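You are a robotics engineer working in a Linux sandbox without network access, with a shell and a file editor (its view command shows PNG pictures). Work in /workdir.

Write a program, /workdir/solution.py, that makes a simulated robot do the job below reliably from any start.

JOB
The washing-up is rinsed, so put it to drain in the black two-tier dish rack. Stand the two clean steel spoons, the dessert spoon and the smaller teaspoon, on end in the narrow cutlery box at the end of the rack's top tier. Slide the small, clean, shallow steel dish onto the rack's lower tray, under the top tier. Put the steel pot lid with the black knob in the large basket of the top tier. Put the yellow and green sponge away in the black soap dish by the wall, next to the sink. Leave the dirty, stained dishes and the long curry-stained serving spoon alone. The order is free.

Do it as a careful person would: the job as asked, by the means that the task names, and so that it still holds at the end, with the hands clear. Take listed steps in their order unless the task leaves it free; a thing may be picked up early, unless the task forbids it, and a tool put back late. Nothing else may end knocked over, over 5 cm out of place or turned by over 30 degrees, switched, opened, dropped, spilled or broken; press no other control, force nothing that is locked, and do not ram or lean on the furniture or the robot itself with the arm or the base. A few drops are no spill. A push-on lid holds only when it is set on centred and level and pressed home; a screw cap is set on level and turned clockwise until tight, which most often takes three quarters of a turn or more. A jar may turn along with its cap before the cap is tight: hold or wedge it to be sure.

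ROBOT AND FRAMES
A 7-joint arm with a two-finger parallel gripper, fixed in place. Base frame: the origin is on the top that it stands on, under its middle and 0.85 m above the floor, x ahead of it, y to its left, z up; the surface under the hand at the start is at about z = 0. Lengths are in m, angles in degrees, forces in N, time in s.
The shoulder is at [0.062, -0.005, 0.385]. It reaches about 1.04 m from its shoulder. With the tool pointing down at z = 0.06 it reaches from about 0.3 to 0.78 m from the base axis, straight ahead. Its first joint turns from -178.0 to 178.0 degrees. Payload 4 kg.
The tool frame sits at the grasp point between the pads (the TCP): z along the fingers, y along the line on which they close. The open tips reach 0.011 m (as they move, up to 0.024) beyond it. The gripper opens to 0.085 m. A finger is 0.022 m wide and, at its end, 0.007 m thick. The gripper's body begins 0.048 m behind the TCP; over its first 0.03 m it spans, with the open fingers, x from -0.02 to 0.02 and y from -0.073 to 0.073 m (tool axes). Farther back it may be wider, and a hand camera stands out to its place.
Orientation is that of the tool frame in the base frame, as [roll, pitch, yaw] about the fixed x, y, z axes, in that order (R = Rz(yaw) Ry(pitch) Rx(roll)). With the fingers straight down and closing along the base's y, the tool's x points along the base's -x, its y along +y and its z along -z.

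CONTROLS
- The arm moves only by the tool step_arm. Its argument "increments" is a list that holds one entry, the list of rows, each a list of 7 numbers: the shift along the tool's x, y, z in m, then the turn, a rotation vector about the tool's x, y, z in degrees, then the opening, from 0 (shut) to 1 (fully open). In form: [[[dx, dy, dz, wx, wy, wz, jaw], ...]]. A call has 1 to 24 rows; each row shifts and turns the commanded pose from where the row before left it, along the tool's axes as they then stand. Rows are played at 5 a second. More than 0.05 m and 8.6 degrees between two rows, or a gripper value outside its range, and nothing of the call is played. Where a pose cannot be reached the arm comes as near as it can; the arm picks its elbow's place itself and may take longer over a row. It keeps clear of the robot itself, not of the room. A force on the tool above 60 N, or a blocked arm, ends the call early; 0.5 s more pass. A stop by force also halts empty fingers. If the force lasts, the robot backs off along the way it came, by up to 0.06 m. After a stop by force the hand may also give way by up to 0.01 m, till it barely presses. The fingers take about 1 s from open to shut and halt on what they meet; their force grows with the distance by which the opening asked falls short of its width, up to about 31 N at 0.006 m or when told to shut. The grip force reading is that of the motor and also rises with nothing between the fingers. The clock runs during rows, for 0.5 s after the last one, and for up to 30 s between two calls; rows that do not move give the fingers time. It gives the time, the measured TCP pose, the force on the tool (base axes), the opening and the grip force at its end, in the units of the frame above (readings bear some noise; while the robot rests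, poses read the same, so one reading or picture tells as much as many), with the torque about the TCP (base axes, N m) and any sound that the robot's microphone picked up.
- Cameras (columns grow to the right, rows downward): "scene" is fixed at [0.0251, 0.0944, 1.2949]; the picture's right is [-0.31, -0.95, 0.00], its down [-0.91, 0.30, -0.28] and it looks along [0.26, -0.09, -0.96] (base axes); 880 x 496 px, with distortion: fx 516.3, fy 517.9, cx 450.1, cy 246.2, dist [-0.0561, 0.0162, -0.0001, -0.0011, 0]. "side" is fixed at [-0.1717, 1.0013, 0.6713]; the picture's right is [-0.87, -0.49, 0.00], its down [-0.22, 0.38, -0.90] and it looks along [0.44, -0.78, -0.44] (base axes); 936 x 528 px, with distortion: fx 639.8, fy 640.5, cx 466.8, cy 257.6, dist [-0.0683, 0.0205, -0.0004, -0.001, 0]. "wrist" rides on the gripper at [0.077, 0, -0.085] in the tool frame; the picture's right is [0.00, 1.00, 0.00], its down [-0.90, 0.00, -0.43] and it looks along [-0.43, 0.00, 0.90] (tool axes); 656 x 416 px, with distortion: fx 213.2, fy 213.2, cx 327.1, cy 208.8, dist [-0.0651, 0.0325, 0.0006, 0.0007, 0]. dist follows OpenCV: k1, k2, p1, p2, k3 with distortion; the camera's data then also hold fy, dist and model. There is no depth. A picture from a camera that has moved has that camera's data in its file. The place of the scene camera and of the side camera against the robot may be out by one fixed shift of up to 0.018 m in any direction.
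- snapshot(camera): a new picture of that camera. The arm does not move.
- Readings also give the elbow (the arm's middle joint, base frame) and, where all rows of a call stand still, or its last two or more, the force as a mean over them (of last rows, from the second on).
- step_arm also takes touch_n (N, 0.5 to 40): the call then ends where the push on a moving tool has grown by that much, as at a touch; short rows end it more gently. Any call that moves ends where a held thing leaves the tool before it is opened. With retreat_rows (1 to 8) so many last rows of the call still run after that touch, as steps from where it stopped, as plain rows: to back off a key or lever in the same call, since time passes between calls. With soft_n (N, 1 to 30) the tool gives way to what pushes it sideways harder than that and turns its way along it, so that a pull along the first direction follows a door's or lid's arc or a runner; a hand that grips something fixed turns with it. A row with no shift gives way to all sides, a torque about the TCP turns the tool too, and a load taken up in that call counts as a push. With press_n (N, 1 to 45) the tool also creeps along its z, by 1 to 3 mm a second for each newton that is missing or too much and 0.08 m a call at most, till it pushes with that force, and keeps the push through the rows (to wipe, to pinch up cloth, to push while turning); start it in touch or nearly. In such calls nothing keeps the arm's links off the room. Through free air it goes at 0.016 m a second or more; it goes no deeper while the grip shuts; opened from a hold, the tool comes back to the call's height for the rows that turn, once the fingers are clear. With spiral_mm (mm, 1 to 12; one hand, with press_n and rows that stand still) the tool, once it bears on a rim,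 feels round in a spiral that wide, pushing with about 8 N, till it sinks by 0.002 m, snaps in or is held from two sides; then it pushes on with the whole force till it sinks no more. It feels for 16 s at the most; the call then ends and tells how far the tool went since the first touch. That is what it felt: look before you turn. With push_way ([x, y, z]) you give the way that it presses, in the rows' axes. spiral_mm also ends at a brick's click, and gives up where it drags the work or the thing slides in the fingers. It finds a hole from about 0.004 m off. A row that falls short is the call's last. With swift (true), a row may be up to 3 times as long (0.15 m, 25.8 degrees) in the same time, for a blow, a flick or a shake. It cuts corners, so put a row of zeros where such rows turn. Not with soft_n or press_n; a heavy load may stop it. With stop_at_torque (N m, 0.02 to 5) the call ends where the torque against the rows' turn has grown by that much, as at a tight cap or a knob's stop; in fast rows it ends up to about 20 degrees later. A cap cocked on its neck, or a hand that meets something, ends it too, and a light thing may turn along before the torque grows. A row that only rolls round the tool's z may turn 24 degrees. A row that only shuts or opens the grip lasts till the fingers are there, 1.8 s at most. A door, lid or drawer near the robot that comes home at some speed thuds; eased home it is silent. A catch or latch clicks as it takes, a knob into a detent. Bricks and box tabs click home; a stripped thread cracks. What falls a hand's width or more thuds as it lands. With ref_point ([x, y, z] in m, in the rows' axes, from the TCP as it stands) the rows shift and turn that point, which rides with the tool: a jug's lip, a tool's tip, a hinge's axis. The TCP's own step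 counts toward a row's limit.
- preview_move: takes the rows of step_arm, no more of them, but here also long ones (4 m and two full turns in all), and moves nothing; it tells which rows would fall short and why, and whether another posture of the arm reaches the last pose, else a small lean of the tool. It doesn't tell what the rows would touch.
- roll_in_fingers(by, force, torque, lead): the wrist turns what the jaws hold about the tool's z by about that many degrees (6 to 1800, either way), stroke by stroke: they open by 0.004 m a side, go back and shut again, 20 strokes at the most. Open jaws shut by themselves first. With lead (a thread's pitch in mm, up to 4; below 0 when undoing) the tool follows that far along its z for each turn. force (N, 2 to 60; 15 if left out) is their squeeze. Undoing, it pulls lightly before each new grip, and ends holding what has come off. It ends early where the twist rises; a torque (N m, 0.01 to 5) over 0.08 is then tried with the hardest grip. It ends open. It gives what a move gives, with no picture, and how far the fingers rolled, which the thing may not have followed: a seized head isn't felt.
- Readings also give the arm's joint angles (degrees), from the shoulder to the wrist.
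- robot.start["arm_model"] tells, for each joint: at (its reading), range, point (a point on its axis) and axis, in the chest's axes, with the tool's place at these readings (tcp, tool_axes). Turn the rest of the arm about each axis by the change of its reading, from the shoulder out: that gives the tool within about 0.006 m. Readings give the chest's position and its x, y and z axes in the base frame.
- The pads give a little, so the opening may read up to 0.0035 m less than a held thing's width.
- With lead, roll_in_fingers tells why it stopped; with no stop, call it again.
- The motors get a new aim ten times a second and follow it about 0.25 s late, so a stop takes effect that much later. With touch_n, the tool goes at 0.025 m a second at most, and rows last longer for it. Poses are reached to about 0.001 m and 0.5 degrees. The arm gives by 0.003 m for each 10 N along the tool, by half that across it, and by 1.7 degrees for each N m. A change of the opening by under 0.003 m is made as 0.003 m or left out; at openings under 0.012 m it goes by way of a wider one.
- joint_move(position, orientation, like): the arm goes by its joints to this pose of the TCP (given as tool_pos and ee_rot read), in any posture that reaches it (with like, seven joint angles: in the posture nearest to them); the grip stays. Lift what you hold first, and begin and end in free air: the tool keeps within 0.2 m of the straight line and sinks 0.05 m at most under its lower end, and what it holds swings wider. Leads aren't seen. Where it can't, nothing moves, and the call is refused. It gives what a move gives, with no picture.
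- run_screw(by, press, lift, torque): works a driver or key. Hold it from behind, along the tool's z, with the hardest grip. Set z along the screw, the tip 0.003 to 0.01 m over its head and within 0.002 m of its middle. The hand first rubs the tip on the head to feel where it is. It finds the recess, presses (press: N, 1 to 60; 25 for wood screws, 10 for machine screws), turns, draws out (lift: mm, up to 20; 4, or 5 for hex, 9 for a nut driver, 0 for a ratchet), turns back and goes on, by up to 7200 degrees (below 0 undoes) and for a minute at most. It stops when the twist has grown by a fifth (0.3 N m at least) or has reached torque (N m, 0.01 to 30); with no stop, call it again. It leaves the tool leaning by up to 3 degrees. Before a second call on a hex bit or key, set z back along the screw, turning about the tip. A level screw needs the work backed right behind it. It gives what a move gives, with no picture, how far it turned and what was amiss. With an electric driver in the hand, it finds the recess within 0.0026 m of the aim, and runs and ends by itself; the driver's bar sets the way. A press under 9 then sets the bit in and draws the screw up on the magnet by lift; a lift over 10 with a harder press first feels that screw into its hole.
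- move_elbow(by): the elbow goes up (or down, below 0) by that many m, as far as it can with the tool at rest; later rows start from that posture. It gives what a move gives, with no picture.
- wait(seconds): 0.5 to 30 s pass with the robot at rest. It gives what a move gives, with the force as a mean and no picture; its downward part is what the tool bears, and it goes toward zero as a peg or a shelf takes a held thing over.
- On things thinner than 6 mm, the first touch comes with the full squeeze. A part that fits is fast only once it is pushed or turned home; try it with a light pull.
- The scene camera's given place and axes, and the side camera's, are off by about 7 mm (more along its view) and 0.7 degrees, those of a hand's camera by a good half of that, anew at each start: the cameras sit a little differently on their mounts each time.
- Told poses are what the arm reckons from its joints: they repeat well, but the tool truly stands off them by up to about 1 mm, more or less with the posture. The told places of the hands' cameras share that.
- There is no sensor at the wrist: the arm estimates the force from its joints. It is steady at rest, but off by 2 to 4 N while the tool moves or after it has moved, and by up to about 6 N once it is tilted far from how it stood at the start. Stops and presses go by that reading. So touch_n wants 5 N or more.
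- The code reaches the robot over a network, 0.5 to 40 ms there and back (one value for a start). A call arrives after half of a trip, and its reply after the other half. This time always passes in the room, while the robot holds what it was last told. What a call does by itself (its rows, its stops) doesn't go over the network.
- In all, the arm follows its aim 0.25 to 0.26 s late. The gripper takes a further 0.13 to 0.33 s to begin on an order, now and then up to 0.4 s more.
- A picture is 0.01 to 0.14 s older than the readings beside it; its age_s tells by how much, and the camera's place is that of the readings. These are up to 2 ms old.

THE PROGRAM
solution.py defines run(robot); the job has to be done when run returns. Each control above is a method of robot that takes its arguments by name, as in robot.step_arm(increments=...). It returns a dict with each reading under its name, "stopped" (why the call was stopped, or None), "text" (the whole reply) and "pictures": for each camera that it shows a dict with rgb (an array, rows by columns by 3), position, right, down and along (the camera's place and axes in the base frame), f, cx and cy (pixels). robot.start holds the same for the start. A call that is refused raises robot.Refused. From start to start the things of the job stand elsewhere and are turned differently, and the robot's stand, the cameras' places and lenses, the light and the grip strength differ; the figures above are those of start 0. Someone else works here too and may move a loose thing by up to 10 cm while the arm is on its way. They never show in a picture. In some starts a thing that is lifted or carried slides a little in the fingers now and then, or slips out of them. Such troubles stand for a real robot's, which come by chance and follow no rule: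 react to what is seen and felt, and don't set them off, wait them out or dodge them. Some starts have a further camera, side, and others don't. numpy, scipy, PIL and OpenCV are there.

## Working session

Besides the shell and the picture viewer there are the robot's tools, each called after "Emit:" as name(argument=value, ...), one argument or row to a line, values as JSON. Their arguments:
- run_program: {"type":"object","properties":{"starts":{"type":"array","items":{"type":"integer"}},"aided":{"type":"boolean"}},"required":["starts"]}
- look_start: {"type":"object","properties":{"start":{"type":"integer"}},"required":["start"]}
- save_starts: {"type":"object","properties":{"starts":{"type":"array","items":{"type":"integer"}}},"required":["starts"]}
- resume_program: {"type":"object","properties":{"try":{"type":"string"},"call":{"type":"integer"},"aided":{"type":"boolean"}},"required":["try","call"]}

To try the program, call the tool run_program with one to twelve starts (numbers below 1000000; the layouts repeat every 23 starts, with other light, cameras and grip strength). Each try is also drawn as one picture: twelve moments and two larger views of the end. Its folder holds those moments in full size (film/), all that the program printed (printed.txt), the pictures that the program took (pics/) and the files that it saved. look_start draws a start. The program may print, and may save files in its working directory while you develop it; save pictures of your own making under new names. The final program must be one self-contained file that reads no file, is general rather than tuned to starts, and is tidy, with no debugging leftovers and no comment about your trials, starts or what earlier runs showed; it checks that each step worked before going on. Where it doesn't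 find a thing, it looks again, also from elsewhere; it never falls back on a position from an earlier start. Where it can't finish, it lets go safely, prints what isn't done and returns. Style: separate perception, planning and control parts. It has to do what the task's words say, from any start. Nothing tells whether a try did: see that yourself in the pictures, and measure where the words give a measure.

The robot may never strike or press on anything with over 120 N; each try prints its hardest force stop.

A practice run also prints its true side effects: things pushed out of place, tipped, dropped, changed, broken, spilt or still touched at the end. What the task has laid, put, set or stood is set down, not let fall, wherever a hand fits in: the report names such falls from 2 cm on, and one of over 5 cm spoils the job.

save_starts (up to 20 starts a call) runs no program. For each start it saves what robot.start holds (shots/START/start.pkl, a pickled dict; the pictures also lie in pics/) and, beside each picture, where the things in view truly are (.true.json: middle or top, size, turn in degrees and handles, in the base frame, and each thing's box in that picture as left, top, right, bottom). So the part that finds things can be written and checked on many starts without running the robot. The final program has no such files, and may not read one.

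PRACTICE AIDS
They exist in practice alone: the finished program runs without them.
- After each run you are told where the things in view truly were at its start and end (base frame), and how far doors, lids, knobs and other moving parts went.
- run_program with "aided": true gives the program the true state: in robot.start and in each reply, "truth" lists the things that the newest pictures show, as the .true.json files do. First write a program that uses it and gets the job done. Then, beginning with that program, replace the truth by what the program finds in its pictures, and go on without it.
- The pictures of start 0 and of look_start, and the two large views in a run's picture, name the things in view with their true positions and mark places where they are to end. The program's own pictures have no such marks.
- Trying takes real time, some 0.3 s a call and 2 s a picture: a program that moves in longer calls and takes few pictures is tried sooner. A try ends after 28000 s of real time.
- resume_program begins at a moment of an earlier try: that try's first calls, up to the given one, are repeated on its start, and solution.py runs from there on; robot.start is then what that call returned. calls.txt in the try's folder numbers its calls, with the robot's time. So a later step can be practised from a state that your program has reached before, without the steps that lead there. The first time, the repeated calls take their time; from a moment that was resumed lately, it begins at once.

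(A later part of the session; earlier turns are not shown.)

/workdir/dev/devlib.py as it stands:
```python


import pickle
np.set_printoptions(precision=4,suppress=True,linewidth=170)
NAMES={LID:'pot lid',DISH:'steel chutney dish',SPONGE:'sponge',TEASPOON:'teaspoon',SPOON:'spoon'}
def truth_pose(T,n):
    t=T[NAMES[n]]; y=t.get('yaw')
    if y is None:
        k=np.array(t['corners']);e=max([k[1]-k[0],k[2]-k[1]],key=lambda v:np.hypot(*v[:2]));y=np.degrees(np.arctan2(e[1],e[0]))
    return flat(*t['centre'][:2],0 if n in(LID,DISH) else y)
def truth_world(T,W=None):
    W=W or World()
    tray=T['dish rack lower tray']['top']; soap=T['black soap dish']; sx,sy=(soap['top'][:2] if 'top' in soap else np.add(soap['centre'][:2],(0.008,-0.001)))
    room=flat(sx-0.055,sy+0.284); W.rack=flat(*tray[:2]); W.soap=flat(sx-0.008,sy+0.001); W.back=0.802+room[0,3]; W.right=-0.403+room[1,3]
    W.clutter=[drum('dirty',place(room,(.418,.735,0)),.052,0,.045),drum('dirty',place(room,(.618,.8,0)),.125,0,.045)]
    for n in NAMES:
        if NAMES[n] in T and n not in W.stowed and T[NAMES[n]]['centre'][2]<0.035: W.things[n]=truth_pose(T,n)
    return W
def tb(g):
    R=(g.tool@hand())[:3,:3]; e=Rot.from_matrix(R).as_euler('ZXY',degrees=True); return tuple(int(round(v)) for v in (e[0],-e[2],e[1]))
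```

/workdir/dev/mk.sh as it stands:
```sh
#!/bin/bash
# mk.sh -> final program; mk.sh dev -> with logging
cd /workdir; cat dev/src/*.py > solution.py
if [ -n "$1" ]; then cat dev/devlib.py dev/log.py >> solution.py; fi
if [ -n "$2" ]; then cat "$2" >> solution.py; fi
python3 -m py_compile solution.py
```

```bash
cd /workdir/dev/src; cat 30_arm* 40_job*; cat ../log.py
```

```text
# Control: the arm ---------------------------------------------------------------------------------

class Trouble(Exception):
    """A step did not go as planned."""


class Arm:
    """Moves the robot, and keeps track of its readings and of the poses that it was told to take."""

    def __init__(self, robot, planner):
        self.robot, self.planner = robot, planner
        self.opening = FULL_OPENING
        self.note(robot.start)
        self.trail = [self.pose]

    def note(self, reply):
        self.pose = frame(reply["tool_pos"], Rot.from_euler("xyz", reply["ee_rot"], degrees=True).as_matrix())
        self.joints = np.radians(reply["joint angles"])
        self.width = reply["grip_width"]
        self.stopped = reply.get("stopped") or ""
        if "blocked" in self.stopped or "passed its limit" in self.stopped:
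            self.planner.keep_wider()

    def holds(self):
        """Whether something keeps the fingers from shutting as far as they are told to."""
        return self.width > self.opening + 0.0005 and "left the tool" not in self.stopped

    def view(self):
        return View(self.robot.snapshot(camera="wrist")["pictures"]["wrist"], self.pose, self.width)

    def play(self, poses, **options):
        """Takes the tool through closely spaced poses in one call. Returns False if the call ended early."""
        steps = [inv(a) @ b for a, b in zip([self.trail[-1], *poses], poses)]
        rows = [[*step[:3, 3], *Rot.from_matrix(step[:3, :3]).as_rotvec(degrees=True), self.opening / FULL_OPENING]
                for step in steps]
        try:
            self.note(self.robot.step_arm(increments=[np.array(rows).tolist()], **options))
        except self.robot.Refused as refusal:
            raise Trouble(f"a move was refused ({refusal})") from refusal
        if self.stopped:
            passed = np.argmin([np.abs(pose - self.pose)[:3].max() for pose in poses])
            poses = [*poses[:passed], self.pose]
        self.trail += poses
        return not self.stopped

    def glide(self, *poses, step=0.03, degrees=7.0, touch=None):
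        """Moves straight through the poses. Returns False if a touch or anything else ended it early."""
        way = through([self.trail[-1], *poses], step, degrees)[1:]
        options = {"touch_n": touch} if touch else {}
        return all(self.play(way[first:first + 24], **options) for first in range(0, len(way), 24))

    def feel_down(self, pose, above, below, by_way_of=()):
        """Goes to some way above a pose, and from there slowly down till it touches or is some way below it."""
        if all(self.glide(stop, touch=6) for stop in (*by_way_of, raised(pose, above))):
            self.glide(raised(pose, -below), step=0.0015, touch=5)

    def retrace(self, enough=lambda pose: False):
        """Goes back the way that the tool has come since it last travelled, or until it is far enough."""
        back = self.trail[::-1]
        count = next((i for i, pose in enumerate(back) if enough(pose)), len(back) - 1)
        earlier = self.trail[:len(back) - count]
        if count and not self.glide(*back[1:count + 1]):
            return False
        self.trail = earlier
        return True

    def set_opening(self, opening, rows=1):
        if opening != self.opening:
            self.opening = opening
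            self.play([self.trail[-1]] * rows)

    def travel(self, goals):
        """Takes the empty hand through free air to one of some postures, the first if it can."""
        for seed, goal in zip(range(6), itertools.cycle(goals[:3])):
            way = self.planner.route(self.joints, goal, self.width, seed)
            try:
                for q in way or ():
                    self.swing(q)
            except self.robot.Refused:
                continue
            if way:
                return
        raise Trouble("no free way was found for the arm")

    def swing(self, q):
        """Goes straight in joint space, in parts short enough for the tool not to stray or sink."""
        kin = self.planner.kin
        tcp = kin.forward(np.linspace(self.joints, q, 11))[0][:, 7]
        stray = np.linalg.norm(tcp - np.linspace(tcp[0], tcp[-1], 11), axis=1).max()
        if stray > 0.1 or tcp[:, 2].min() < min(tcp[0, 2], tcp[-1, 2]) - 0.03:
            self.swing((self.joints + q) / 2)
        pose = kin.pose(q)
        self.note(self.robot.joint_move(
            position=pose[:3, 3].tolist(), like=np.degrees(q).tolist(),
            orientation=Rot.from_matrix(pose[:3, :3]).as_euler("xyz", degrees=True).tolist()))
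        self.trail = [self.pose if self.stopped else pose]
        if self.stopped:
            raise Trouble(self.stopped)


# Control: the job ---------------------------------------------------------------------------------

# Where the camera goes to look down on the furniture and the open counter: x, y, z and heading.
FURNITURE_VIEWS = [(0.6, -0.16, 0.6, 180), (0.55, 0.02, 0.55, -110),
                   (0.2, -0.24, 0.42, -150), (0.08, -0.25, 0.42, -150)]
COUNTER_VIEWS = [(0.3, 0.26, 0.3, -100), (0.46, 0.27, 0.3, -130), (0.65, 0.28, 0.3, 180), (0.66, 0.5, 0.3, -150),
                 (0.5, 0.46, 0.3, 160), (0.52, 0.66, 0.3, -140), (0.31, 0.62, 0.3, 180), (0.17, 0.43, 0.3, -170)]
# The same for the mat in front of the rack, counted from the rack's middle.
MAT_VIEWS = [(-0.18, 0.25, 0.34, 180), (-0.18, 0.1, 0.36, -150), (-0.18, -0.04, 0.36, 180), (-0.18, -0.15, 0.36, -150)]
# Between which openings the fingers stand in a good grip. A spoon that is gripped edge-on is thinner.
GRIP_WIDTH = {LID: (0.015, 0.045), DISH: (0.0005, 0.015), SPONGE: (0.0325, 0.06),
              TEASPOON: (0.0045, 0.015), SPOON: (0.0055, 0.015)}
ORDER = (LID, DISH, SPONGE, SPOON, TEASPOON)


class Job:
    """Looks round, and then puts the things away one by one, checking each step."""
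    ATTEMPTS = 16

    def __init__(self, robot):
        self.world = World()
        self.planner = Planner(Kinematics(robot.start), self.world)
        self.strategy = Strategy(self.planner, self.world)
        self.eye = Eye(self.world)
        self.arm = Arm(robot, self.planner)
        self.left = dict.fromkeys(ORDER, "it was not got to")
        self.doubted = None

    def run(self):
        try:
            self.survey()
            for name in ORDER * 2:
                if name in self.left:
                    self.put_away(name)
            self.go_to_view((0.4, 0.25, 0.5), 180)
        except Trouble as trouble:
            print(f"Stopped: {trouble}.")
        for name, reason in self.left.items():
            print(f"Not done: the {name}, because {reason}.")
        if not self.left:
            print("Everything is put away.")

    # Looking

    def go_to_view(self, eye, heading, target=None):
        """Takes the camera to about a point. Returns False if it cannot get there."""
        postures = self.strategy.viewpoint(np.array(eye), heading, self.arm.joints, target)
        if postures is None:
            return False
        self.arm.travel(postures)
        self.arm.set_opening(FULL_OPENING)
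        return True

    def look_from(self, stations, target=None):
        """Views from those of the stations (x, y, z, heading) that can be reached."""
        views = []
        for *eye, heading in stations:
            try:
                if self.go_to_view(eye, heading, target):
                    views.append(self.arm.view())
            except Trouble as trouble:
                print(f"A view is left out: {trouble}.")
        return views

    def look_over(self, stations):
        """The same, where too few views are of no use."""
        views = self.look_from(stations)
        if len(views) < 2:
            raise Trouble("the camera cannot be taken where it is needed")
        return views

    def survey(self):
        """Calibrates the camera, and finds the furniture, the things and what else is in the way."""
        views = self.look_over(FURNITURE_VIEWS + COUNTER_VIEWS)
        self.eye.calibrate(views)
        self.eye.find_furniture(views)
        if self.world.rack is None or self.world.soap is None:
            more = self.look_over(np.add(FURNITURE_VIEWS, (-0.04, 0.07, 0.03, 40)))
            self.eye.study(more)
            self.eye.find_furniture(more)
        self.eye.leave_out_rack(views)
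        for name in ORDER:
            self.eye.find_thing(name, views)
        self.eye.find_clutter(views)

    def search(self, name):
        """Looks for a thing all over the counter and the mat, if need be a second time from elsewhere."""
        stations = list(COUNTER_VIEWS)
        if self.world.rack is not None:
            stations += list(np.add(MAT_VIEWS, (*self.world.rack[:2, 3], 0, 0)))
        return any(self.look_closely(name, guess) for aside in ((0, 0, 0, 0), (0.04, -0.07, -0.04, 35))
                   for guess in self.eye.guesses(name, self.look_over(np.add(stations, aside)))[:3])

    def look_closely(self, name, near):
        """Looks for a thing, and for its neighbours, from three sides of a pose. Returns whether it was found."""
        heading = np.degrees(np.arctan2(-near[1, 3], -near[0, 3]))
        eyes = place(flat(*near[:2, 3], yaw_of(near)), [(0, 0.085, 0.2), (0.03, 0, 0.21), (0, -0.085, 0.2)])
        views = self.look_from([(*eye, heading) for eye in eyes], near[:3, 3])
        if len(views) > 1:
            self.eye.study(views)
            for other, pose in list(self.world.things.items()):
                if other != name and np.linalg.norm((pose - near)[:2, 3]) < 0.2:
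                    self.eye.find_thing(other, views, pose)
            if self.eye.find_thing(name, views, near):
                return True
        self.world.things.pop(name, None)
        return False

    def locate(self, name):
        """Finds out exactly where a thing lies now. Returns False if it is nowhere on the counter."""
        for _ in range(5):
            if name not in self.world.things and not self.search(name):
                return False
            last = self.world.things[name]
            if self.look_closely(name, last) and np.linalg.norm((self.world.things[name] - last)[:2, 3]) < 0.04:
                return True
        return name in self.world.things

    def confirm(self, name, pose):
        """Checks that a picture shows a thing at its pose, unless an earlier doubt about that pose proved idle."""
        if self.doubted is not None and np.abs(self.doubted - pose)[:2, 3].max() < 0.003:
            return
        if not self.eye.lies_at(name, self.arm.view(), pose):
            self.doubted = pose
            raise Trouble("it is not seen where it should be")

    # Handling

    def put_away(self, name):
        """Puts a thing in its place, trying anew after each trouble."""
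        if (self.world.soap if name == SPONGE else self.world.rack) is None:
            self.left[name] = "its place was not found"
            return
        for _ in range(self.ATTEMPTS):
            try:
                if not self.locate(name):
                    if name not in self.world.stowed:
                        self.left[name] = "it was not found"
                    return
                transfer = self.strategy.plan(name, self.arm.joints)
                if transfer is None:
                    self.left[name] = "the hand cannot get at it"
                    return
                self.move(name, transfer)
                if transfer.final:
                    self.check_place(name)
                    del self.left[name]
                    return
            except Trouble as trouble:
                print(f"Trouble with the {name}: {trouble}.")
                self.left[name] = str(trouble)

    def check_place(self, name):
        """Checks that a thing is seen in its place, if need be from a little way off."""
        here = self.arm.trail[-1]
        for back, side, up in ((0, 0, 0), (0.02, 0, 0.045), (0.03, 0.04, 0.02), (0.03, -0.04, 0.02)):
            pose = raised(here @ shift(0, side, -back), up)
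            if back and not (self.strategy.is_open(self.arm.joints, pose, self.arm.opening) and self.arm.glide(pose)):
                continue
            if self.strategy.is_open(self.arm.joints, pose, FULL_OPENING):
                self.arm.set_opening(FULL_OPENING)
            if self.eye.in_place(name, self.arm.view()):
                return
        raise Trouble("it is not seen in its place")

    def move(self, name, transfer):
        """Carries out a transfer. Whatever happens, the hand is empty and in free air afterwards."""
        pose, grasp = self.world.things[name], transfer.grasp
        try:
            self.arm.set_opening(grasp.opening)
            self.arm.travel(transfer.postures)
            if not len(self.planner.straight(self.arm.joints, transfer.way, slack=0.01)[0]):
                raise Trouble("the arm did not take the planned posture")
            self.confirm(name, pose)
            (self.drag if transfer.dragged else self.carry)(name, pose, transfer)
        except Trouble:
            self.strategy.misses[name, grasp.kind] += self.world.things.get(name) is pose
            self.back_out(pose, grasp)
            raise

    def carry(self, name, pose, transfer):
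        """Takes a thing up, carries it to its berth and sets it down."""
        to_stand = transfer.final and name in SPOON_LENGTH
        if to_stand and pose[2, 2] > 0:
            self.press_flat(pose @ transfer.grasp.tool)
        self.take(name, pose, transfer.grasp)
        self.require(name, self.arm.glide(*transfer.carry))
        if to_stand:
            sag = self.eye.sag_of(name, self.arm.view(), transfer.grasp)
            transfer = self.strategy.righted(transfer, sag, self.arm.joints)
        self.set_down(name, transfer)
        self.strategy.stagings[name] += not transfer.final

    def require(self, name, went_well=True):
        """Checks that the thing is well in the hand and that a motion went to its end."""
        narrowest, widest = GRIP_WIDTH[name]
        if not self.arm.holds():
            self.world.things[name] = flat(*self.arm.pose[:2, 3])
            raise Trouble("it is not in the hand")
        if not narrowest < self.arm.width < widest:
            raise Trouble("it is badly gripped")
        if not went_well:
            raise Trouble("something is in its way")

    def drag(self, name, pose, transfer):
        """Presses on a thing with the shut fingers and draws it along the counter."""
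        arm, grip = self.arm, pose @ transfer.grasp.tool
        arm.feel_down(grip, 0.016, 0.01)
        if arm.pose[2, 3] > grip[2, 3] + 0.014:
            raise Trouble("the fingers did not come down on it")
        end, clear = transfer.carry
        pressed = raised(arm.trail[-1], -0.0012)
        if not arm.glide(pressed, raised(end, (pressed - grip)[2, 3]), step=0.005, touch=20):
            raise Trouble("something is in its way")
        self.world.things[name] = transfer.berth.way[-1]
        # If the thing has to be drawn once more, another hold is tried.
        self.strategy.misses[name, transfer.grasp.kind] += 1
        arm.glide(clear)

    def press_flat(self, grip):
        """Presses on a spoon's handle with the shut fingers, so that it does not lie rolled to one side."""
        self.arm.set_opening(0)
        self.arm.feel_down(grip, 0.012, 0.001)
        self.arm.glide(raised(grip, 0.015))

    def take(self, name, pose, grasp):
        """Goes down to a thing, grips it and lifts it. A spoon is gripped with the fingertips on the counter."""
        arm, grip = self.arm, pose @ grasp.tool
        arm.set_opening(grasp.opening)
        if name in SPOON_LENGTH:
            arm.feel_down(grip, 0.006, 0.005)
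        else:
            arm.glide(grip, touch=6)
        if arm.pose[2, 3] > grip[2, 3] + 0.005:
            raise Trouble("the fingers met something above it")
        if name != DISH:
            self.confirm(name, pose)
        if name in SPOON_LENGTH:
            arm.glide(raised(arm.trail[-1], -0.001))
        arm.set_opening(grasp.closed, rows=2)
        self.require(name)
        self.require(name, arm.glide(raised(grip, LIFT), step=0.015))

    def set_down(self, name, transfer):
        """Lowers the thing till it touches, lets go and draws the hand back."""
        arm, berth, grasp = self.arm, transfer.berth, transfer.grasp
        *approach, rest = (pose @ grasp.tool for pose in berth.way)
        # The light teaspoon would spring from the fingers if it were pressed onto the floor of the box.
        arm.feel_down(rest, 0.012, -0.002 if transfer.final and name == TEASPOON else 0.01, by_way_of=approach[1:])
        self.require(name, np.linalg.norm((arm.pose - rest)[:3, 3]) < 0.02)
        if arm.stopped:
            arm.glide(raised(arm.pose, 0.001))
        arm.set_opening(grasp.opening, rows=5)
        del self.world.things[name]
        (self.world.stowed if transfer.final else self.world.things)[name] = berth.way[-1]
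        if not arm.glide(*berth.way_out(arm.trail[-1]), step=0.012):
            raise Trouble("the hand met something on its way out")

    def back_out(self, pose, grasp):
        """After trouble, lays a held thing back where it was taken from, and brings the hand into free air."""
        arm, spheres = self.arm, np.vstack(hand_spheres(grasp.opening))
        grip = pose @ grasp.tool
        if arm.opening == grasp.closed and arm.holds() and np.abs(arm.pose - grip).max() > 0.02:
            arm.retrace(lambda tool: np.abs(tool - raised(grip, LIFT)).max() < 0.003)
            if arm.holds():
                arm.trail = arm.trail[-1:]
                arm.glide(raised(arm.pose, grip[2, 3] + 0.002 - arm.pose[2, 3]), touch=5)
        arm.set_opening(grasp.opening, rows=3)
        arm.retrace(lambda tool: self.planner.hand_gap([tool], spheres)[0] > 0.035)


def run(robot):
    Job(robot).run()


# ---- dev logging (never used for control) ----
import time as _t
LOG=open('log.txt','w'); TR={}; SHOTS=[]; T0=_t.process_time(); NOW=[0]; TAG=['']
def say(*a): print(f'[{NOW[0]:.0f}]',*a,file=LOG,flush=True)
_print=print
def print(*a,**k):
    _print(*a,**k)
    if 'file' not in k: say('!!',*a)
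def upd(o):
    NOW[0]=o.get('time',NOW[0])
    for t in o.get('truth') or []: TR[t['name']]=dict(t,at=NOW[0])
def tru(n,tool=None):
    t=TR.get(NAMES[n])
    if not t: return ''
    return f"true {t['centre']} yaw {t.get('yaw')} tilt {t.get('tilt')}"+('' if tool is None else f" inhand {np.round(place(inv(tool),t['centre'])*1000).astype(int)}")+(' OLD' if t['at']<NOW[0] else '')
def wrap(cls,name,after=None,before=None):
    f=getattr(cls,name)
    def g(self,*a,**k):
        if before: before(self,*a,**k)
        r=f(self,*a,**k)
        if after: after(self,r,*a,**k)
        return r
    setattr(cls,name,g)
def _note(s,r,o):
    upd(o); s.reply=o
    if o.get('stopped') or o.get('sound'): say('   stop:',(o.get('stopped') or '')[:70],o.get('sound') or '',o['tool_pos'],o['wrist_force'],'w',o['grip_width'])
wrap(Arm,'note',_note)
def _view(s):
    o=s.robot.snapshot(camera='wrist'); upd(o)
    SHOTS.append(dict(pic=dict(o['pictures']['wrist'],rgb=cv2.imencode('.png',np.asarray(o['pictures']['wrist']['rgb'],np.uint8))[1]),tag=TAG[0],cam='wrist',pose=s.pose.copy(),truth=o.get('truth'),w=s.width))
    return View(o['pictures']['wrist'],s.pose,s.width)
Arm.view=_view
_sw=Arm.swing
def _swing(s,q):
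    try: _sw(s,q)
    except s.robot.Refused as e: say('REFUSED',str(e)[:90],np.degrees(s.joints).round(),np.degrees(q).round()); raise
    if np.abs(s.joints-q).max()>.12: say('   posture off',np.degrees(s.joints-q).round(),np.degrees(q).round())
Arm.swing=_swing
def _ft(s,r,n,views,near=None):
    p=s.world.things.get(n); t=TR.get(NAMES[n]); e=''
    if r and t: e=f"err {np.round((p[:2,3]-t['centre'][:2])*1000,1)}"+(f" {wrapped(yaw_of(p)-t['yaw']):.1f} tilt {t.get('tilt')}" if n not in (LID,DISH) and t.get('yaw') is not None else '')
    say('  find',n,len(views),f'#{len(SHOTS)}',(f"{p[:2,3].round(3)} {yaw_of(p):.0f} up {p[2,1]:.1f},{p[2,2]:.1f} lik {LIK.get(n)} "+e) if r else f'NOT FOUND lik {LIK.get(n)} '+tru(n))
wrap(Eye,'find_thing',_ft)
LIK={}; _sg=sightings
def sightings(n,*a,**k):
    r=_sg(n,*a,**k); LIK[n]=sorted([round(float(x[1]),2) for x in r])[::-1][:2]; return r
wrap(Eye,'find_furniture',lambda s,r,v:say('furniture',round(s.world.back,3),round(s.world.right,3),*[None if p is None else (p[:2,3].round(3),round(float(yaw_of(p)),1)) for p in (s.world.rack,s.world.soap)],LIK,s.counter.correction.round(4)))
wrap(Eye,'find_clutter',lambda s,r,v:say('clutter',[(*c.pose[:2,3].round(2).tolist(),round(float(c.radius),2)) for c in s.world.clutter]))
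wrap(Eye,'guesses',lambda s,r,n,v:say('  GUESSES',n,[p[:2,3].round(2).tolist() for p in r],LIK.get(n),tru(n)))
_cl=climb; LAST=[0]
def climb(*a,**k):
    r=_cl(*a,**k); LAST[0]=r[1]; return r
wrap(Eye,'lies_at',lambda s,r,n,v,p,play=.002:say('  lies_at',n,f'#{len(SHOTS)-1}',r,round(float(LAST[0]),2),tru(n)))
wrap(Eye,'in_place',lambda s,r,n,v:say('  in_place',n,f'#{len(SHOTS)-1}',r,round(float(LAST[0]),2),'want',s.world.stowed[n][:3,3].round(3),tru(n)))
def _pl(s,t,n,q):
    if t is None: say('PLAN',n,'NONE'); return
    r=inv(s.world.rack)@t.berth.way[-1] if t.final else t.berth.way[-1]
    say('PLAN',n,'final' if t.final else 'DRAG' if t.dragged else 'STAGE',t.grasp.kind,'head',round(yaw_of(t.way[0]@hand())),'->',round(yaw_of(t.way[-1]@hand())),'berth',r[:2,3].round(3),len(t.postures),'p',np.degrees(t.postures[0]).round(),f'cpu {_t.process_time()-T0:.0f}')
wrap(Strategy,'plan',_pl)
def _tag(x):
    def f(s,*a,**k): TAG[0]=x+' '+(a[0] if a and isinstance(a[0],str) else '')
    return f
for _n in ('survey','search','look_closely','move','take','check_place'): wrap(Job,_n,before=_tag(_n))
wrap(Job,'take',lambda s,r,n,p,g:say('  lifted',n,'w',s.arm.width,tru(n,s.arm.pose),'nominal',np.round(inv(g.tool)[:3,3]*1000).astype(int)))
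wrap(Job,'set_down',lambda s,r,n,t:say('  down',n,tru(n)),lambda s,n,t:say('  above',n,'w',s.arm.width,tru(n,s.arm.pose)))
wrap(Job,'press_flat',lambda s,r,g:say('  pressed',PRESS[0],'->',tilts(s.arm.view())),lambda s,g:PRESS.__setitem__(0,tilts(0)))
PRESS=[0]
def tilts(_): return [(TR[NAMES[n]].get('tilt'),TR[NAMES[n]]['centre'][:2]) for n in SPOON_LENGTH if NAMES[n] in TR and TR[NAMES[n]]['at']>=NOW[0]-.3]
wrap(Job,'drag',lambda s,r,n,p,t:(s.arm.view(),say('  dragged',n,'want',t.berth.way[-1][:2,3],tru(n))))
wrap(Job,'back_out',lambda s,r,*a:say('  backed out',s.arm.pose[:3,3],tru(CUR[0])))
CUR=[LID]; wrap(Job,'move',before=lambda s,n,t:CUR.__setitem__(0,n))
def _held(s,r,n,v,g):
    SHOTS[-1].update(tag='held '+n,grasp=g.tool); say('  sag',n,round(float(r),1),tru(n))
wrap(Eye,'sag_of',_held)
wrap(Strategy,'righted',lambda s,r,t,sag,q:sag and say('  righted by',np.degrees(Rot.from_matrix((inv(t.grasp.tool)@r.grasp.tool)[:3,:3]).magnitude()).round(1)))
def _so(s,o,rows=1):
    if rows==5: say('  release at',s.pose[:3,3],'F',s.reply['wrist_force'],'w',s.width)
wrap(Arm,'set_opening',before=_so)
def run(robot):
    try: Job(robot).run()
    finally:
```

```bash
cd /workdir; dev/mk.sh; wc -l solution.py; tail -3 solution.py; grep -c truth solution.py; rm -rf runs/04[0-2]_*/pics; du -sh runs
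```

```text
1923 solution.py

def run(robot):
    Job(robot).run()
0
5.9G	runs
```

Emit:
run_program(
  starts=[200,201,202,203,204,205,206,207,208,209],
)

```text
start 200: the program ran to its end; ended at 578 s after 226 calls; force stops 0; side effects: none; picture: runs/044_start200/film.png
truly, at the start (base frame, m): spoon middle [0.413, 0.213, 0.009], turned -74.0 degrees; dish rack cutlery box top [0.593, -0.011, 0.179], turned 180.0 degrees; teaspoon middle [0.398, 0.498, 0.007], turned 41.0 degrees; steel chutney dish middle [0.256, 0.274, 0.015], turned -25.0 degrees; dish rack lower tray top [0.593, -0.188, 0.033], turned 180.0 degrees; pot lid middle [0.641, 0.237, 0.028], turned -108.0 degrees; dish rack top basket top [0.593, -0.236, 0.179], turned 180.0 degrees; sponge middle [0.561, 0.515, 0.016]; black soap dish top [0.005, -0.334, 0.004], turned 180.0 degrees; dish rack middle [0.593, -0.188, 0.138], turned 180.0 degrees
truly, at the end (base frame, m): spoon middle [0.555, 0.035, 0.271], turned -90.0 degrees; dish rack cutlery box top [0.593, -0.011, 0.179], turned 180.0 degrees; teaspoon middle [0.495, 0.033, 0.246], turned -86.0 degrees; steel chutney dish middle [0.525, -0.159, 0.048], turned 84.0 degrees; dish rack lower tray top [0.593, -0.188, 0.033], turned 180.0 degrees; pot lid middle [0.592, -0.238, 0.25], turned -108.0 degrees; dish rack top basket top [0.593, -0.236, 0.179], turned 180.0 degrees; sponge middle [0.036, -0.333, 0.032]; black soap dish top [0.005, -0.334, 0.004], turned 180.0 degrees
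truly, parts that move: sink wall socket switch turns from -7 (shut) to 7 (open) degrees: -7 at the start, -7 to -7 on the way, -7 at the end; left tap handle turns from 0 (shut) to 90 (open) degrees: 0 at the start, 0 to 0 on the way, 0 at the end
Trouble with the pot lid: the fingers met something above it.
Everything is put away.

start 201: the program ran to its end; ended at 914 s after 369 calls; force stops 0; side effects: none; picture: runs/044_start201/film.png
truly, at the start (base frame, m): spoon middle [0.366, 0.323, 0.009], turned -159.0 degrees; dish rack cutlery box top [0.648, 0.039, 0.179], turned 180.0 degrees; teaspoon middle [0.48, 0.515, 0.007], turned -176.0 degrees; steel chutney dish middle [0.185, 0.572, 0.015], turned 162.0 degrees; dish rack lower tray top [0.648, -0.138, 0.033], turned 180.0 degrees; pot lid middle [0.688, 0.276, 0.028], turned -6.0 degrees; dish rack top basket top [0.648, -0.186, 0.179], turned 180.0 degrees; sponge middle [0.566, 0.605, 0.016]; black soap dish top [0.055, -0.284, 0.004], turned 180.0 degrees
truly, at the end (base frame, m): spoon middle [0.598, 0.085, 0.271], turned -87.0 degrees; dish rack cutlery box top [0.648, 0.039, 0.179], turned -180.0 degrees; teaspoon middle [0.552, 0.079, 0.245], turned -90.0 degrees; steel chutney dish middle [0.583, -0.107, 0.048], turned 99.0 degrees; dish rack lower tray top [0.648, -0.138, 0.033], turned -180.0 degrees; pot lid middle [0.647, -0.186, 0.25], turned -9.0 degrees; dish rack top basket top [0.648, -0.186, 0.179], turned -180.0 degrees; sponge middle [0.082, -0.284, 0.032]; black soap dish top [0.055, -0.284, 0.004], turned -180.0 degrees
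truly, parts that move: sink wall socket switch turns from -7 (shut) to 7 (open) degrees: -7 at the start, -7 to -7 on the way, -7 at the end; left tap handle turns from 0 (shut) to 90 (open) degrees: 0 at the start, 0 to 0 on the way, 0 at the end
Trouble with the pot lid: it is not in the hand.
Trouble with the teaspoon: it is not in the hand.
Everything is put away.

start 202: the program ran to its end; ended at 567 s after 235 calls; force stops 0; side effects: none; picture: runs/044_start202/film.png
truly, at the start (base frame, m): spoon middle [0.214, 0.24, 0.009], turned -13.0 degrees; dish rack cutlery box top [0.546, 0.039, 0.179], turned 180.0 degrees; teaspoon middle [0.388, 0.55, 0.007], turned -90.0 degrees; steel chutney dish middle [0.143, 0.496, 0.015], turned -156.0 degrees; dish rack lower tray top [0.546, -0.138, 0.033], turned 180.0 degrees; pot lid middle [0.485, 0.315, 0.028], turned 120.0 degrees; dish rack top basket top [0.546, -0.186, 0.179], turned 180.0 degrees; sponge middle [0.62, 0.582, 0.016]; black soap dish top [0.005, -0.284, 0.004], turned 180.0 degrees; dish rack middle [0.546, -0.138, 0.138], turned 180.0 degrees
truly, at the end (base frame, m): spoon middle [0.509, 0.085, 0.271], turned -88.0 degrees; dish rack cutlery box top [0.546, 0.039, 0.179], turned 180.0 degrees; teaspoon middle [0.447, 0.082, 0.246], turned -90.0 degrees; steel chutney dish middle [0.471, -0.138, 0.048], turned 111.0 degrees; dish rack lower tray top [0.546, -0.138, 0.033], turned 180.0 degrees; pot lid middle [0.546, -0.187, 0.25], turned 120.0 degrees; dish rack top basket top [0.546, -0.186, 0.179], turned 180.0 degrees; sponge middle [0.032, -0.284, 0.032]; black soap dish top [0.005, -0.284, 0.004], turned 180.0 degrees
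truly, parts that move: sink wall socket switch turns from -7 (shut) to 7 (open) degrees: -7 at the start, -7 to -7 on the way, -7 at the end; left tap handle turns from 0 (shut) to 90 (open) degrees: 0 at the start, 0 to 0 on the way, 0 at the end
Everything is put away.

start 203: the program ran to its end; ended at 483 s after 191 calls; force stops 0; side effects: none; picture: runs/044_start203/film.png
truly, at the start (base frame, m): spoon middle [0.365, 0.319, 0.009], turned -168.0 degrees; dish rack cutlery box top [0.584, 0.039, 0.179], turned 180.0 degrees; teaspoon middle [0.415, 0.418, 0.007], turned -6.0 degrees; steel chutney dish middle [0.177, 0.363, 0.015], turned 139.0 degrees; dish rack lower tray top [0.584, -0.138, 0.033], turned 180.0 degrees; pot lid middle [0.66, 0.371, 0.028], turned -4.0 degrees; dish rack top basket top [0.584, -0.186, 0.179], turned 180.0 degrees; sponge middle [0.551, 0.556, 0.016]; black soap dish top [0.055, -0.284, 0.004], turned 180.0 degrees
truly, at the end (base frame, m): spoon middle [0.546, 0.085, 0.271], turned -89.0 degrees; dish rack cutlery box top [0.584, 0.039, 0.179], turned 180.0 degrees; teaspoon middle [0.484, 0.083, 0.247], turned -86.0 degrees; steel chutney dish middle [0.518, -0.138, 0.048], turned -73.0 degrees; dish rack lower tray top [0.584, -0.138, 0.033], turned 180.0 degrees; pot lid middle [0.583, -0.185, 0.25], turned -3.0 degrees; dish rack top basket top [0.584, -0.186, 0.179], turned 180.0 degrees; sponge middle [0.083, -0.282, 0.032]; black soap dish top [0.055, -0.284, 0.004], turned 180.0 degrees
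truly, parts that move: sink wall socket switch turns from -7 (shut) to 7 (open) degrees: -7 at the start, -7 to -7 on the way, -7 at the end; left tap handle turns from 0 (shut) to 90 (open) degrees: 0 at the start, 0 to 0 on the way, 0 at the end
Everything is put away.

start 204: the program ran to its end; ended at 899 s after 368 calls; force stops 0; side effects: none; picture: runs/044_start204/film.png
truly, at the start (base frame, m): spoon middle [0.429, 0.372, 0.009], turned 79.0 degrees; dish rack cutlery box top [0.593, 0.039, 0.179], turned 180.0 degrees; teaspoon middle [0.45, 0.604, 0.007], turned -132.0 degrees; steel chutney dish middle [0.283, 0.313, 0.015], turned -136.0 degrees; dish rack lower tray top [0.593, -0.138, 0.033], turned 180.0 degrees; pot lid middle [0.632, 0.387, 0.028], turned 5.0 degrees; dish rack top basket top [0.593, -0.186, 0.179], turned 180.0 degrees; sponge middle [0.65, 0.604, 0.016]; black soap dish top [0.055, -0.284, 0.004], turned 180.0 degrees
truly, at the end (base frame, m): spoon middle [0.557, 0.085, 0.271], turned -91.0 degrees; dish rack cutlery box top [0.593, 0.038, 0.179], turned 180.0 degrees; teaspoon middle [0.494, 0.083, 0.246], turned -87.0 degrees; steel chutney dish middle [0.528, -0.137, 0.048], turned -25.0 degrees; dish rack lower tray top [0.593, -0.138, 0.033], turned 180.0 degrees; pot lid middle [0.593, -0.187, 0.25], turned 5.0 degrees; dish rack top basket top [0.593, -0.186, 0.179], turned 180.0 degrees; sponge middle [0.084, -0.284, 0.032]; black soap dish top [0.055, -0.284, 0.004], turned 180.0 degrees
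truly, parts that move: sink wall socket switch turns from -7 (shut) to 7 (open) degrees: -7 at the start, -7 to -7 on the way, -7 at the end; left tap handle turns from 0 (shut) to 90 (open) degrees: 0 at the start, 0 to 0 on the way, 0 at the end
Trouble with the dessert spoon: it is not seen where it should be.
Trouble with the dessert spoon: it is not in the hand.
Trouble with the dessert spoon: it is not in the hand.
Trouble with the teaspoon: it is not in the hand.
Everything is put away.

start 205: the program ran to its end; ended at 534 s after 210 calls; force stops 0; side effects: none; picture: runs/044_start205/film.png
truly, at the start (base frame, m): spoon middle [0.441, 0.277, 0.009], turned 79.0 degrees; dish rack cutlery box top [0.61, 0.039, 0.179], turned 180.0 degrees; teaspoon middle [0.435, 0.537, 0.007], turned 6.0 degrees; steel chutney dish middle [0.287, 0.281, 0.015], turned 58.0 degrees; dish rack lower tray top [0.61, -0.138, 0.033], turned 180.0 degrees; pot lid middle [0.646, 0.333, 0.028], turned 99.0 degrees; dish rack top basket top [0.61, -0.186, 0.179], turned 180.0 degrees; sponge middle [0.632, 0.543, 0.016]; black soap dish top [0.055, -0.284, 0.004], turned 180.0 degrees; dish rack middle [0.61, -0.138, 0.138], turned 180.0 degrees
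truly, at the end (base frame, m): spoon middle [0.574, 0.085, 0.271], turned -88.0 degrees; dish rack cutlery box top [0.61, 0.038, 0.179], turned 180.0 degrees; teaspoon middle [0.512, 0.082, 0.246], turned -91.0 degrees; steel chutney dish middle [0.541, -0.139, 0.048], turned -15.0 degrees; dish rack lower tray top [0.61, -0.138, 0.033], turned 180.0 degrees; pot lid middle [0.61, -0.187, 0.25], turned 96.0 degrees; dish rack top basket top [0.61, -0.186, 0.179], turned 180.0 degrees; sponge middle [0.083, -0.284, 0.032]; black soap dish top [0.055, -0.284, 0.004], turned 180.0 degrees
truly, parts that move: sink wall socket switch turns from -7 (shut) to 7 (open) degrees: -7 at the start, -7 to -7 on the way, -7 at the end; left tap handle turns from 0 (shut) to 90 (open) degrees: 0 at the start, 0 to 0 on the way, 0 at the end
Everything is put away.

start 206: the program ran to its end; ended at 586 s after 231 calls; force stops 0; side effects: none; picture: runs/044_start206/film.png
truly, at the start (base frame, m): spoon middle [0.307, 0.248, 0.009], turned -32.0 degrees; dish rack cutlery box top [0.591, 0.039, 0.179], turned 180.0 degrees; teaspoon middle [0.433, 0.55, 0.007], turned -90.0 degrees; steel chutney dish middle [0.194, 0.533, 0.015], turned -128.0 degrees; dish rack lower tray top [0.591, -0.138, 0.033], turned 180.0 degrees; pot lid middle [0.681, 0.291, 0.028], turned 176.0 degrees; dish rack top basket top [0.591, -0.186, 0.179], turned 180.0 degrees; sponge middle [0.535, 0.571, 0.016]; black soap dish top [0.055, -0.284, 0.004], turned 180.0 degrees; dish rack middle [0.591, -0.138, 0.138], turned 180.0 degrees
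truly, at the end (base frame, m): spoon middle [0.556, 0.085, 0.271], turned -88.0 degrees; dish rack cutlery box top [0.591, 0.039, 0.179], turned 180.0 degrees; teaspoon middle [0.497, 0.083, 0.246], turned -94.0 degrees; steel chutney dish middle [0.524, -0.139, 0.048], turned 160.0 degrees; dish rack lower tray top [0.591, -0.138, 0.033], turned 180.0 degrees; pot lid middle [0.591, -0.187, 0.25], turned 175.0 degrees; dish rack top basket top [0.591, -0.186, 0.179], turned 180.0 degrees; sponge middle [0.084, -0.285, 0.032]; black soap dish top [0.055, -0.284, 0.004], turned 180.0 degrees
truly, parts that move: sink wall socket switch turns from -7 (shut) to 7 (open) degrees: -7 at the start, -7 to -7 on the way, -7 at the end; left tap handle turns from 0 (shut) to 90 (open) degrees: 0 at the start, 0 to 0 on the way, 0 at the end
Everything is put away.

start 207: the program ran to its end; ended at 507 s after 218 calls; force stops 0; side effects: none; picture: runs/044_start207/film.png
truly, at the start (base frame, m): spoon middle [0.293, 0.274, 0.009], turned 179.0 degrees; dish rack cutlery box top [0.581, 0.039, 0.179], turned 180.0 degrees; teaspoon middle [0.446, 0.535, 0.007], turned -144.0 degrees; steel chutney dish middle [0.241, 0.405, 0.015], turned 68.0 degrees; dish rack lower tray top [0.581, -0.138, 0.033], turned 180.0 degrees; pot lid middle [0.624, 0.311, 0.028], turned 101.0 degrees; dish rack top basket top [0.581, -0.186, 0.179], turned 180.0 degrees; sponge middle [0.7, 0.509, 0.016]; black soap dish top [0.055, -0.284, 0.004], turned 180.0 degrees; sink wall socket switch middle [0.276, -0.39, 0.31], turned to -7.0 degrees (shut -7.0, open 7.0); dish rack middle [0.581, -0.138, 0.138], turned 180.0 degrees; hand grater middle [0.11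, -0.392, 0.47], turned 180.0 degrees; drying mat middle [0.527, -0.133, 0.002], turned 180.0 degrees
truly, at the end (base frame, m): spoon middle [0.544, 0.085, 0.272], turned -92.0 degrees; dish rack cutlery box top [0.581, 0.039, 0.179], turned 180.0 degrees; teaspoon middle [0.489, 0.082, 0.246], turned -89.0 degrees; steel chutney dish middle [0.514, -0.141, 0.048], turned -45.0 degrees; dish rack lower tray top [0.581, -0.138, 0.033], turned 180.0 degrees; pot lid middle [0.58, -0.185, 0.25], turned 101.0 degrees; dish rack top basket top [0.581, -0.186, 0.179], turned 180.0 degrees; sponge middle [0.085, -0.285, 0.032]; black soap dish top [0.055, -0.284, 0.004], turned 180.0 degrees
truly, parts that move: sink wall socket switch turns from -7 (shut) to 7 (open) degrees: -7 at the start, -7 to -7 on the way, -7 at the end; left tap handle turns from 0 (shut) to 90 (open) degrees: 0 at the start, 0 to 0 on the way, 0 at the end
Trouble with the dessert spoon: it is not in the hand.
Everything is put away.

start 208: the program ran to its end; ended at 561 s after 220 calls; force stops 0; side effects: none; picture: runs/044_start208/film.png
truly, at the start (base frame, m): spoon middle [0.204, 0.287, 0.009], turned -82.0 degrees; dish rack cutlery box top [0.543, -0.011, 0.179], turned 180.0 degrees; teaspoon middle [0.392, 0.43, 0.007], turned 38.0 degrees; steel chutney dish middle [0.107, 0.415, 0.015], turned 7.0 degrees; dish rack lower tray top [0.543, -0.188, 0.033], turned 180.0 degrees; pot lid middle [0.481, 0.235, 0.028], turned 98.0 degrees; dish rack top basket top [0.543, -0.236, 0.179], turned 180.0 degrees; sponge middle [0.527, 0.518, 0.016]; black soap dish top [0.005, -0.334, 0.004], turned 180.0 degrees
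truly, at the end (base frame, m): spoon middle [0.508, 0.036, 0.271], turned -90.0 degrees; dish rack cutlery box top [0.543, -0.011, 0.179], turned -180.0 degrees; teaspoon middle [0.445, 0.032, 0.246], turned -86.0 degrees; steel chutney dish middle [0.476, -0.159, 0.048], turned -126.0 degrees; dish rack lower tray top [0.543, -0.188, 0.033], turned -180.0 degrees; pot lid middle [0.542, -0.236, 0.25], turned 99.0 degrees; dish rack top basket top [0.543, -0.236, 0.179], turned -180.0 degrees; sponge middle [0.034, -0.333, 0.032]; black soap dish top [0.005, -0.334, 0.004], turned 180.0 degrees
truly, parts that move: sink wall socket switch turns from -7 (shut) to 7 (open) degrees: -7 at the start, -7 to -7 on the way, -7 at the end; left tap handle turns from 0 (shut) to 90 (open) degrees: 0 at the start, 0 to 0 on the way, 0 at the end
Everything is put away.

start 209: the program ran to its end; ended at 608 s after 257 calls; force stops 0; side effects: none; picture: runs/044_start209/film.png
truly, at the start (base frame, m): spoon middle [0.265, 0.311, 0.009], turned -170.0 degrees; dish rack cutlery box top [0.578, 0.039, 0.179], turned 180.0 degrees; teaspoon middle [0.445, 0.543, 0.007], turned -128.0 degrees; steel chutney dish middle [0.283, 0.497, 0.015], turned -37.0 degrees; dish rack lower tray top [0.578, -0.138, 0.033], turned 180.0 degrees; pot lid middle [0.682, 0.297, 0.028], turned 60.0 degrees; dish rack top basket top [0.578, -0.186, 0.179], turned 180.0 degrees; sponge middle [0.71, 0.607, 0.016]; black soap dish top [0.055, -0.284, 0.004], turned 180.0 degrees; sink wall socket switch middle [0.276, -0.39, 0.31], turned to -7.0 degrees (shut -7.0, open 7.0); dish rack middle [0.578, -0.138, 0.138], turned 180.0 degrees; hand grater middle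 [0.11, -0.392, 0.47], turned 180.0 degrees
truly, at the end (base frame, m): spoon middle [0.542, 0.085, 0.271], turned -89.0 degrees; dish rack cutlery box top [0.578, 0.039, 0.179], turned 180.0 degrees; teaspoon middle [0.481, 0.082, 0.246], turned -91.0 degrees; steel chutney dish middle [0.509, -0.139, 0.048], turned -110.0 degrees; dish rack lower tray top [0.578, -0.138, 0.033], turned 180.0 degrees; pot lid middle [0.577, -0.187, 0.25], turned 60.0 degrees; dish rack top basket top [0.578, -0.186, 0.179], turned 180.0 degrees; sponge middle [0.083, -0.285, 0.032]; black soap dish top [0.055, -0.284, 0.004], turned 180.0 degrees
truly, parts that move: sink wall socket switch turns from -7 (shut) to 7 (open) degrees: -7 at the start, -7 to -7 on the way, -7 at the end; left tap handle turns from 0 (shut) to 90 (open) degrees: 0 at the start, 0 to 0 on the way, 0 at the end; tap spout turns from 0 (shut) to -75 (open) degrees: 0 at the start, 0 to 0 on the way, 0 at the end
Trouble with the teaspoon: it is not in the hand.
Everything is put away.
```

```bash
cd /workdir; cp solution.py dev/solution_044.py; diff -rq dev/src dev/src_v4; ls runs/044_start201 runs/043_start135
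```

```text
runs/043_start135:
calls.txt
film
film.png
log.txt
pics
printed.txt
shots.pkl
solution.py

runs/044_start201:
calls.txt
film
film.png
pics
printed.txt
solution.py
```

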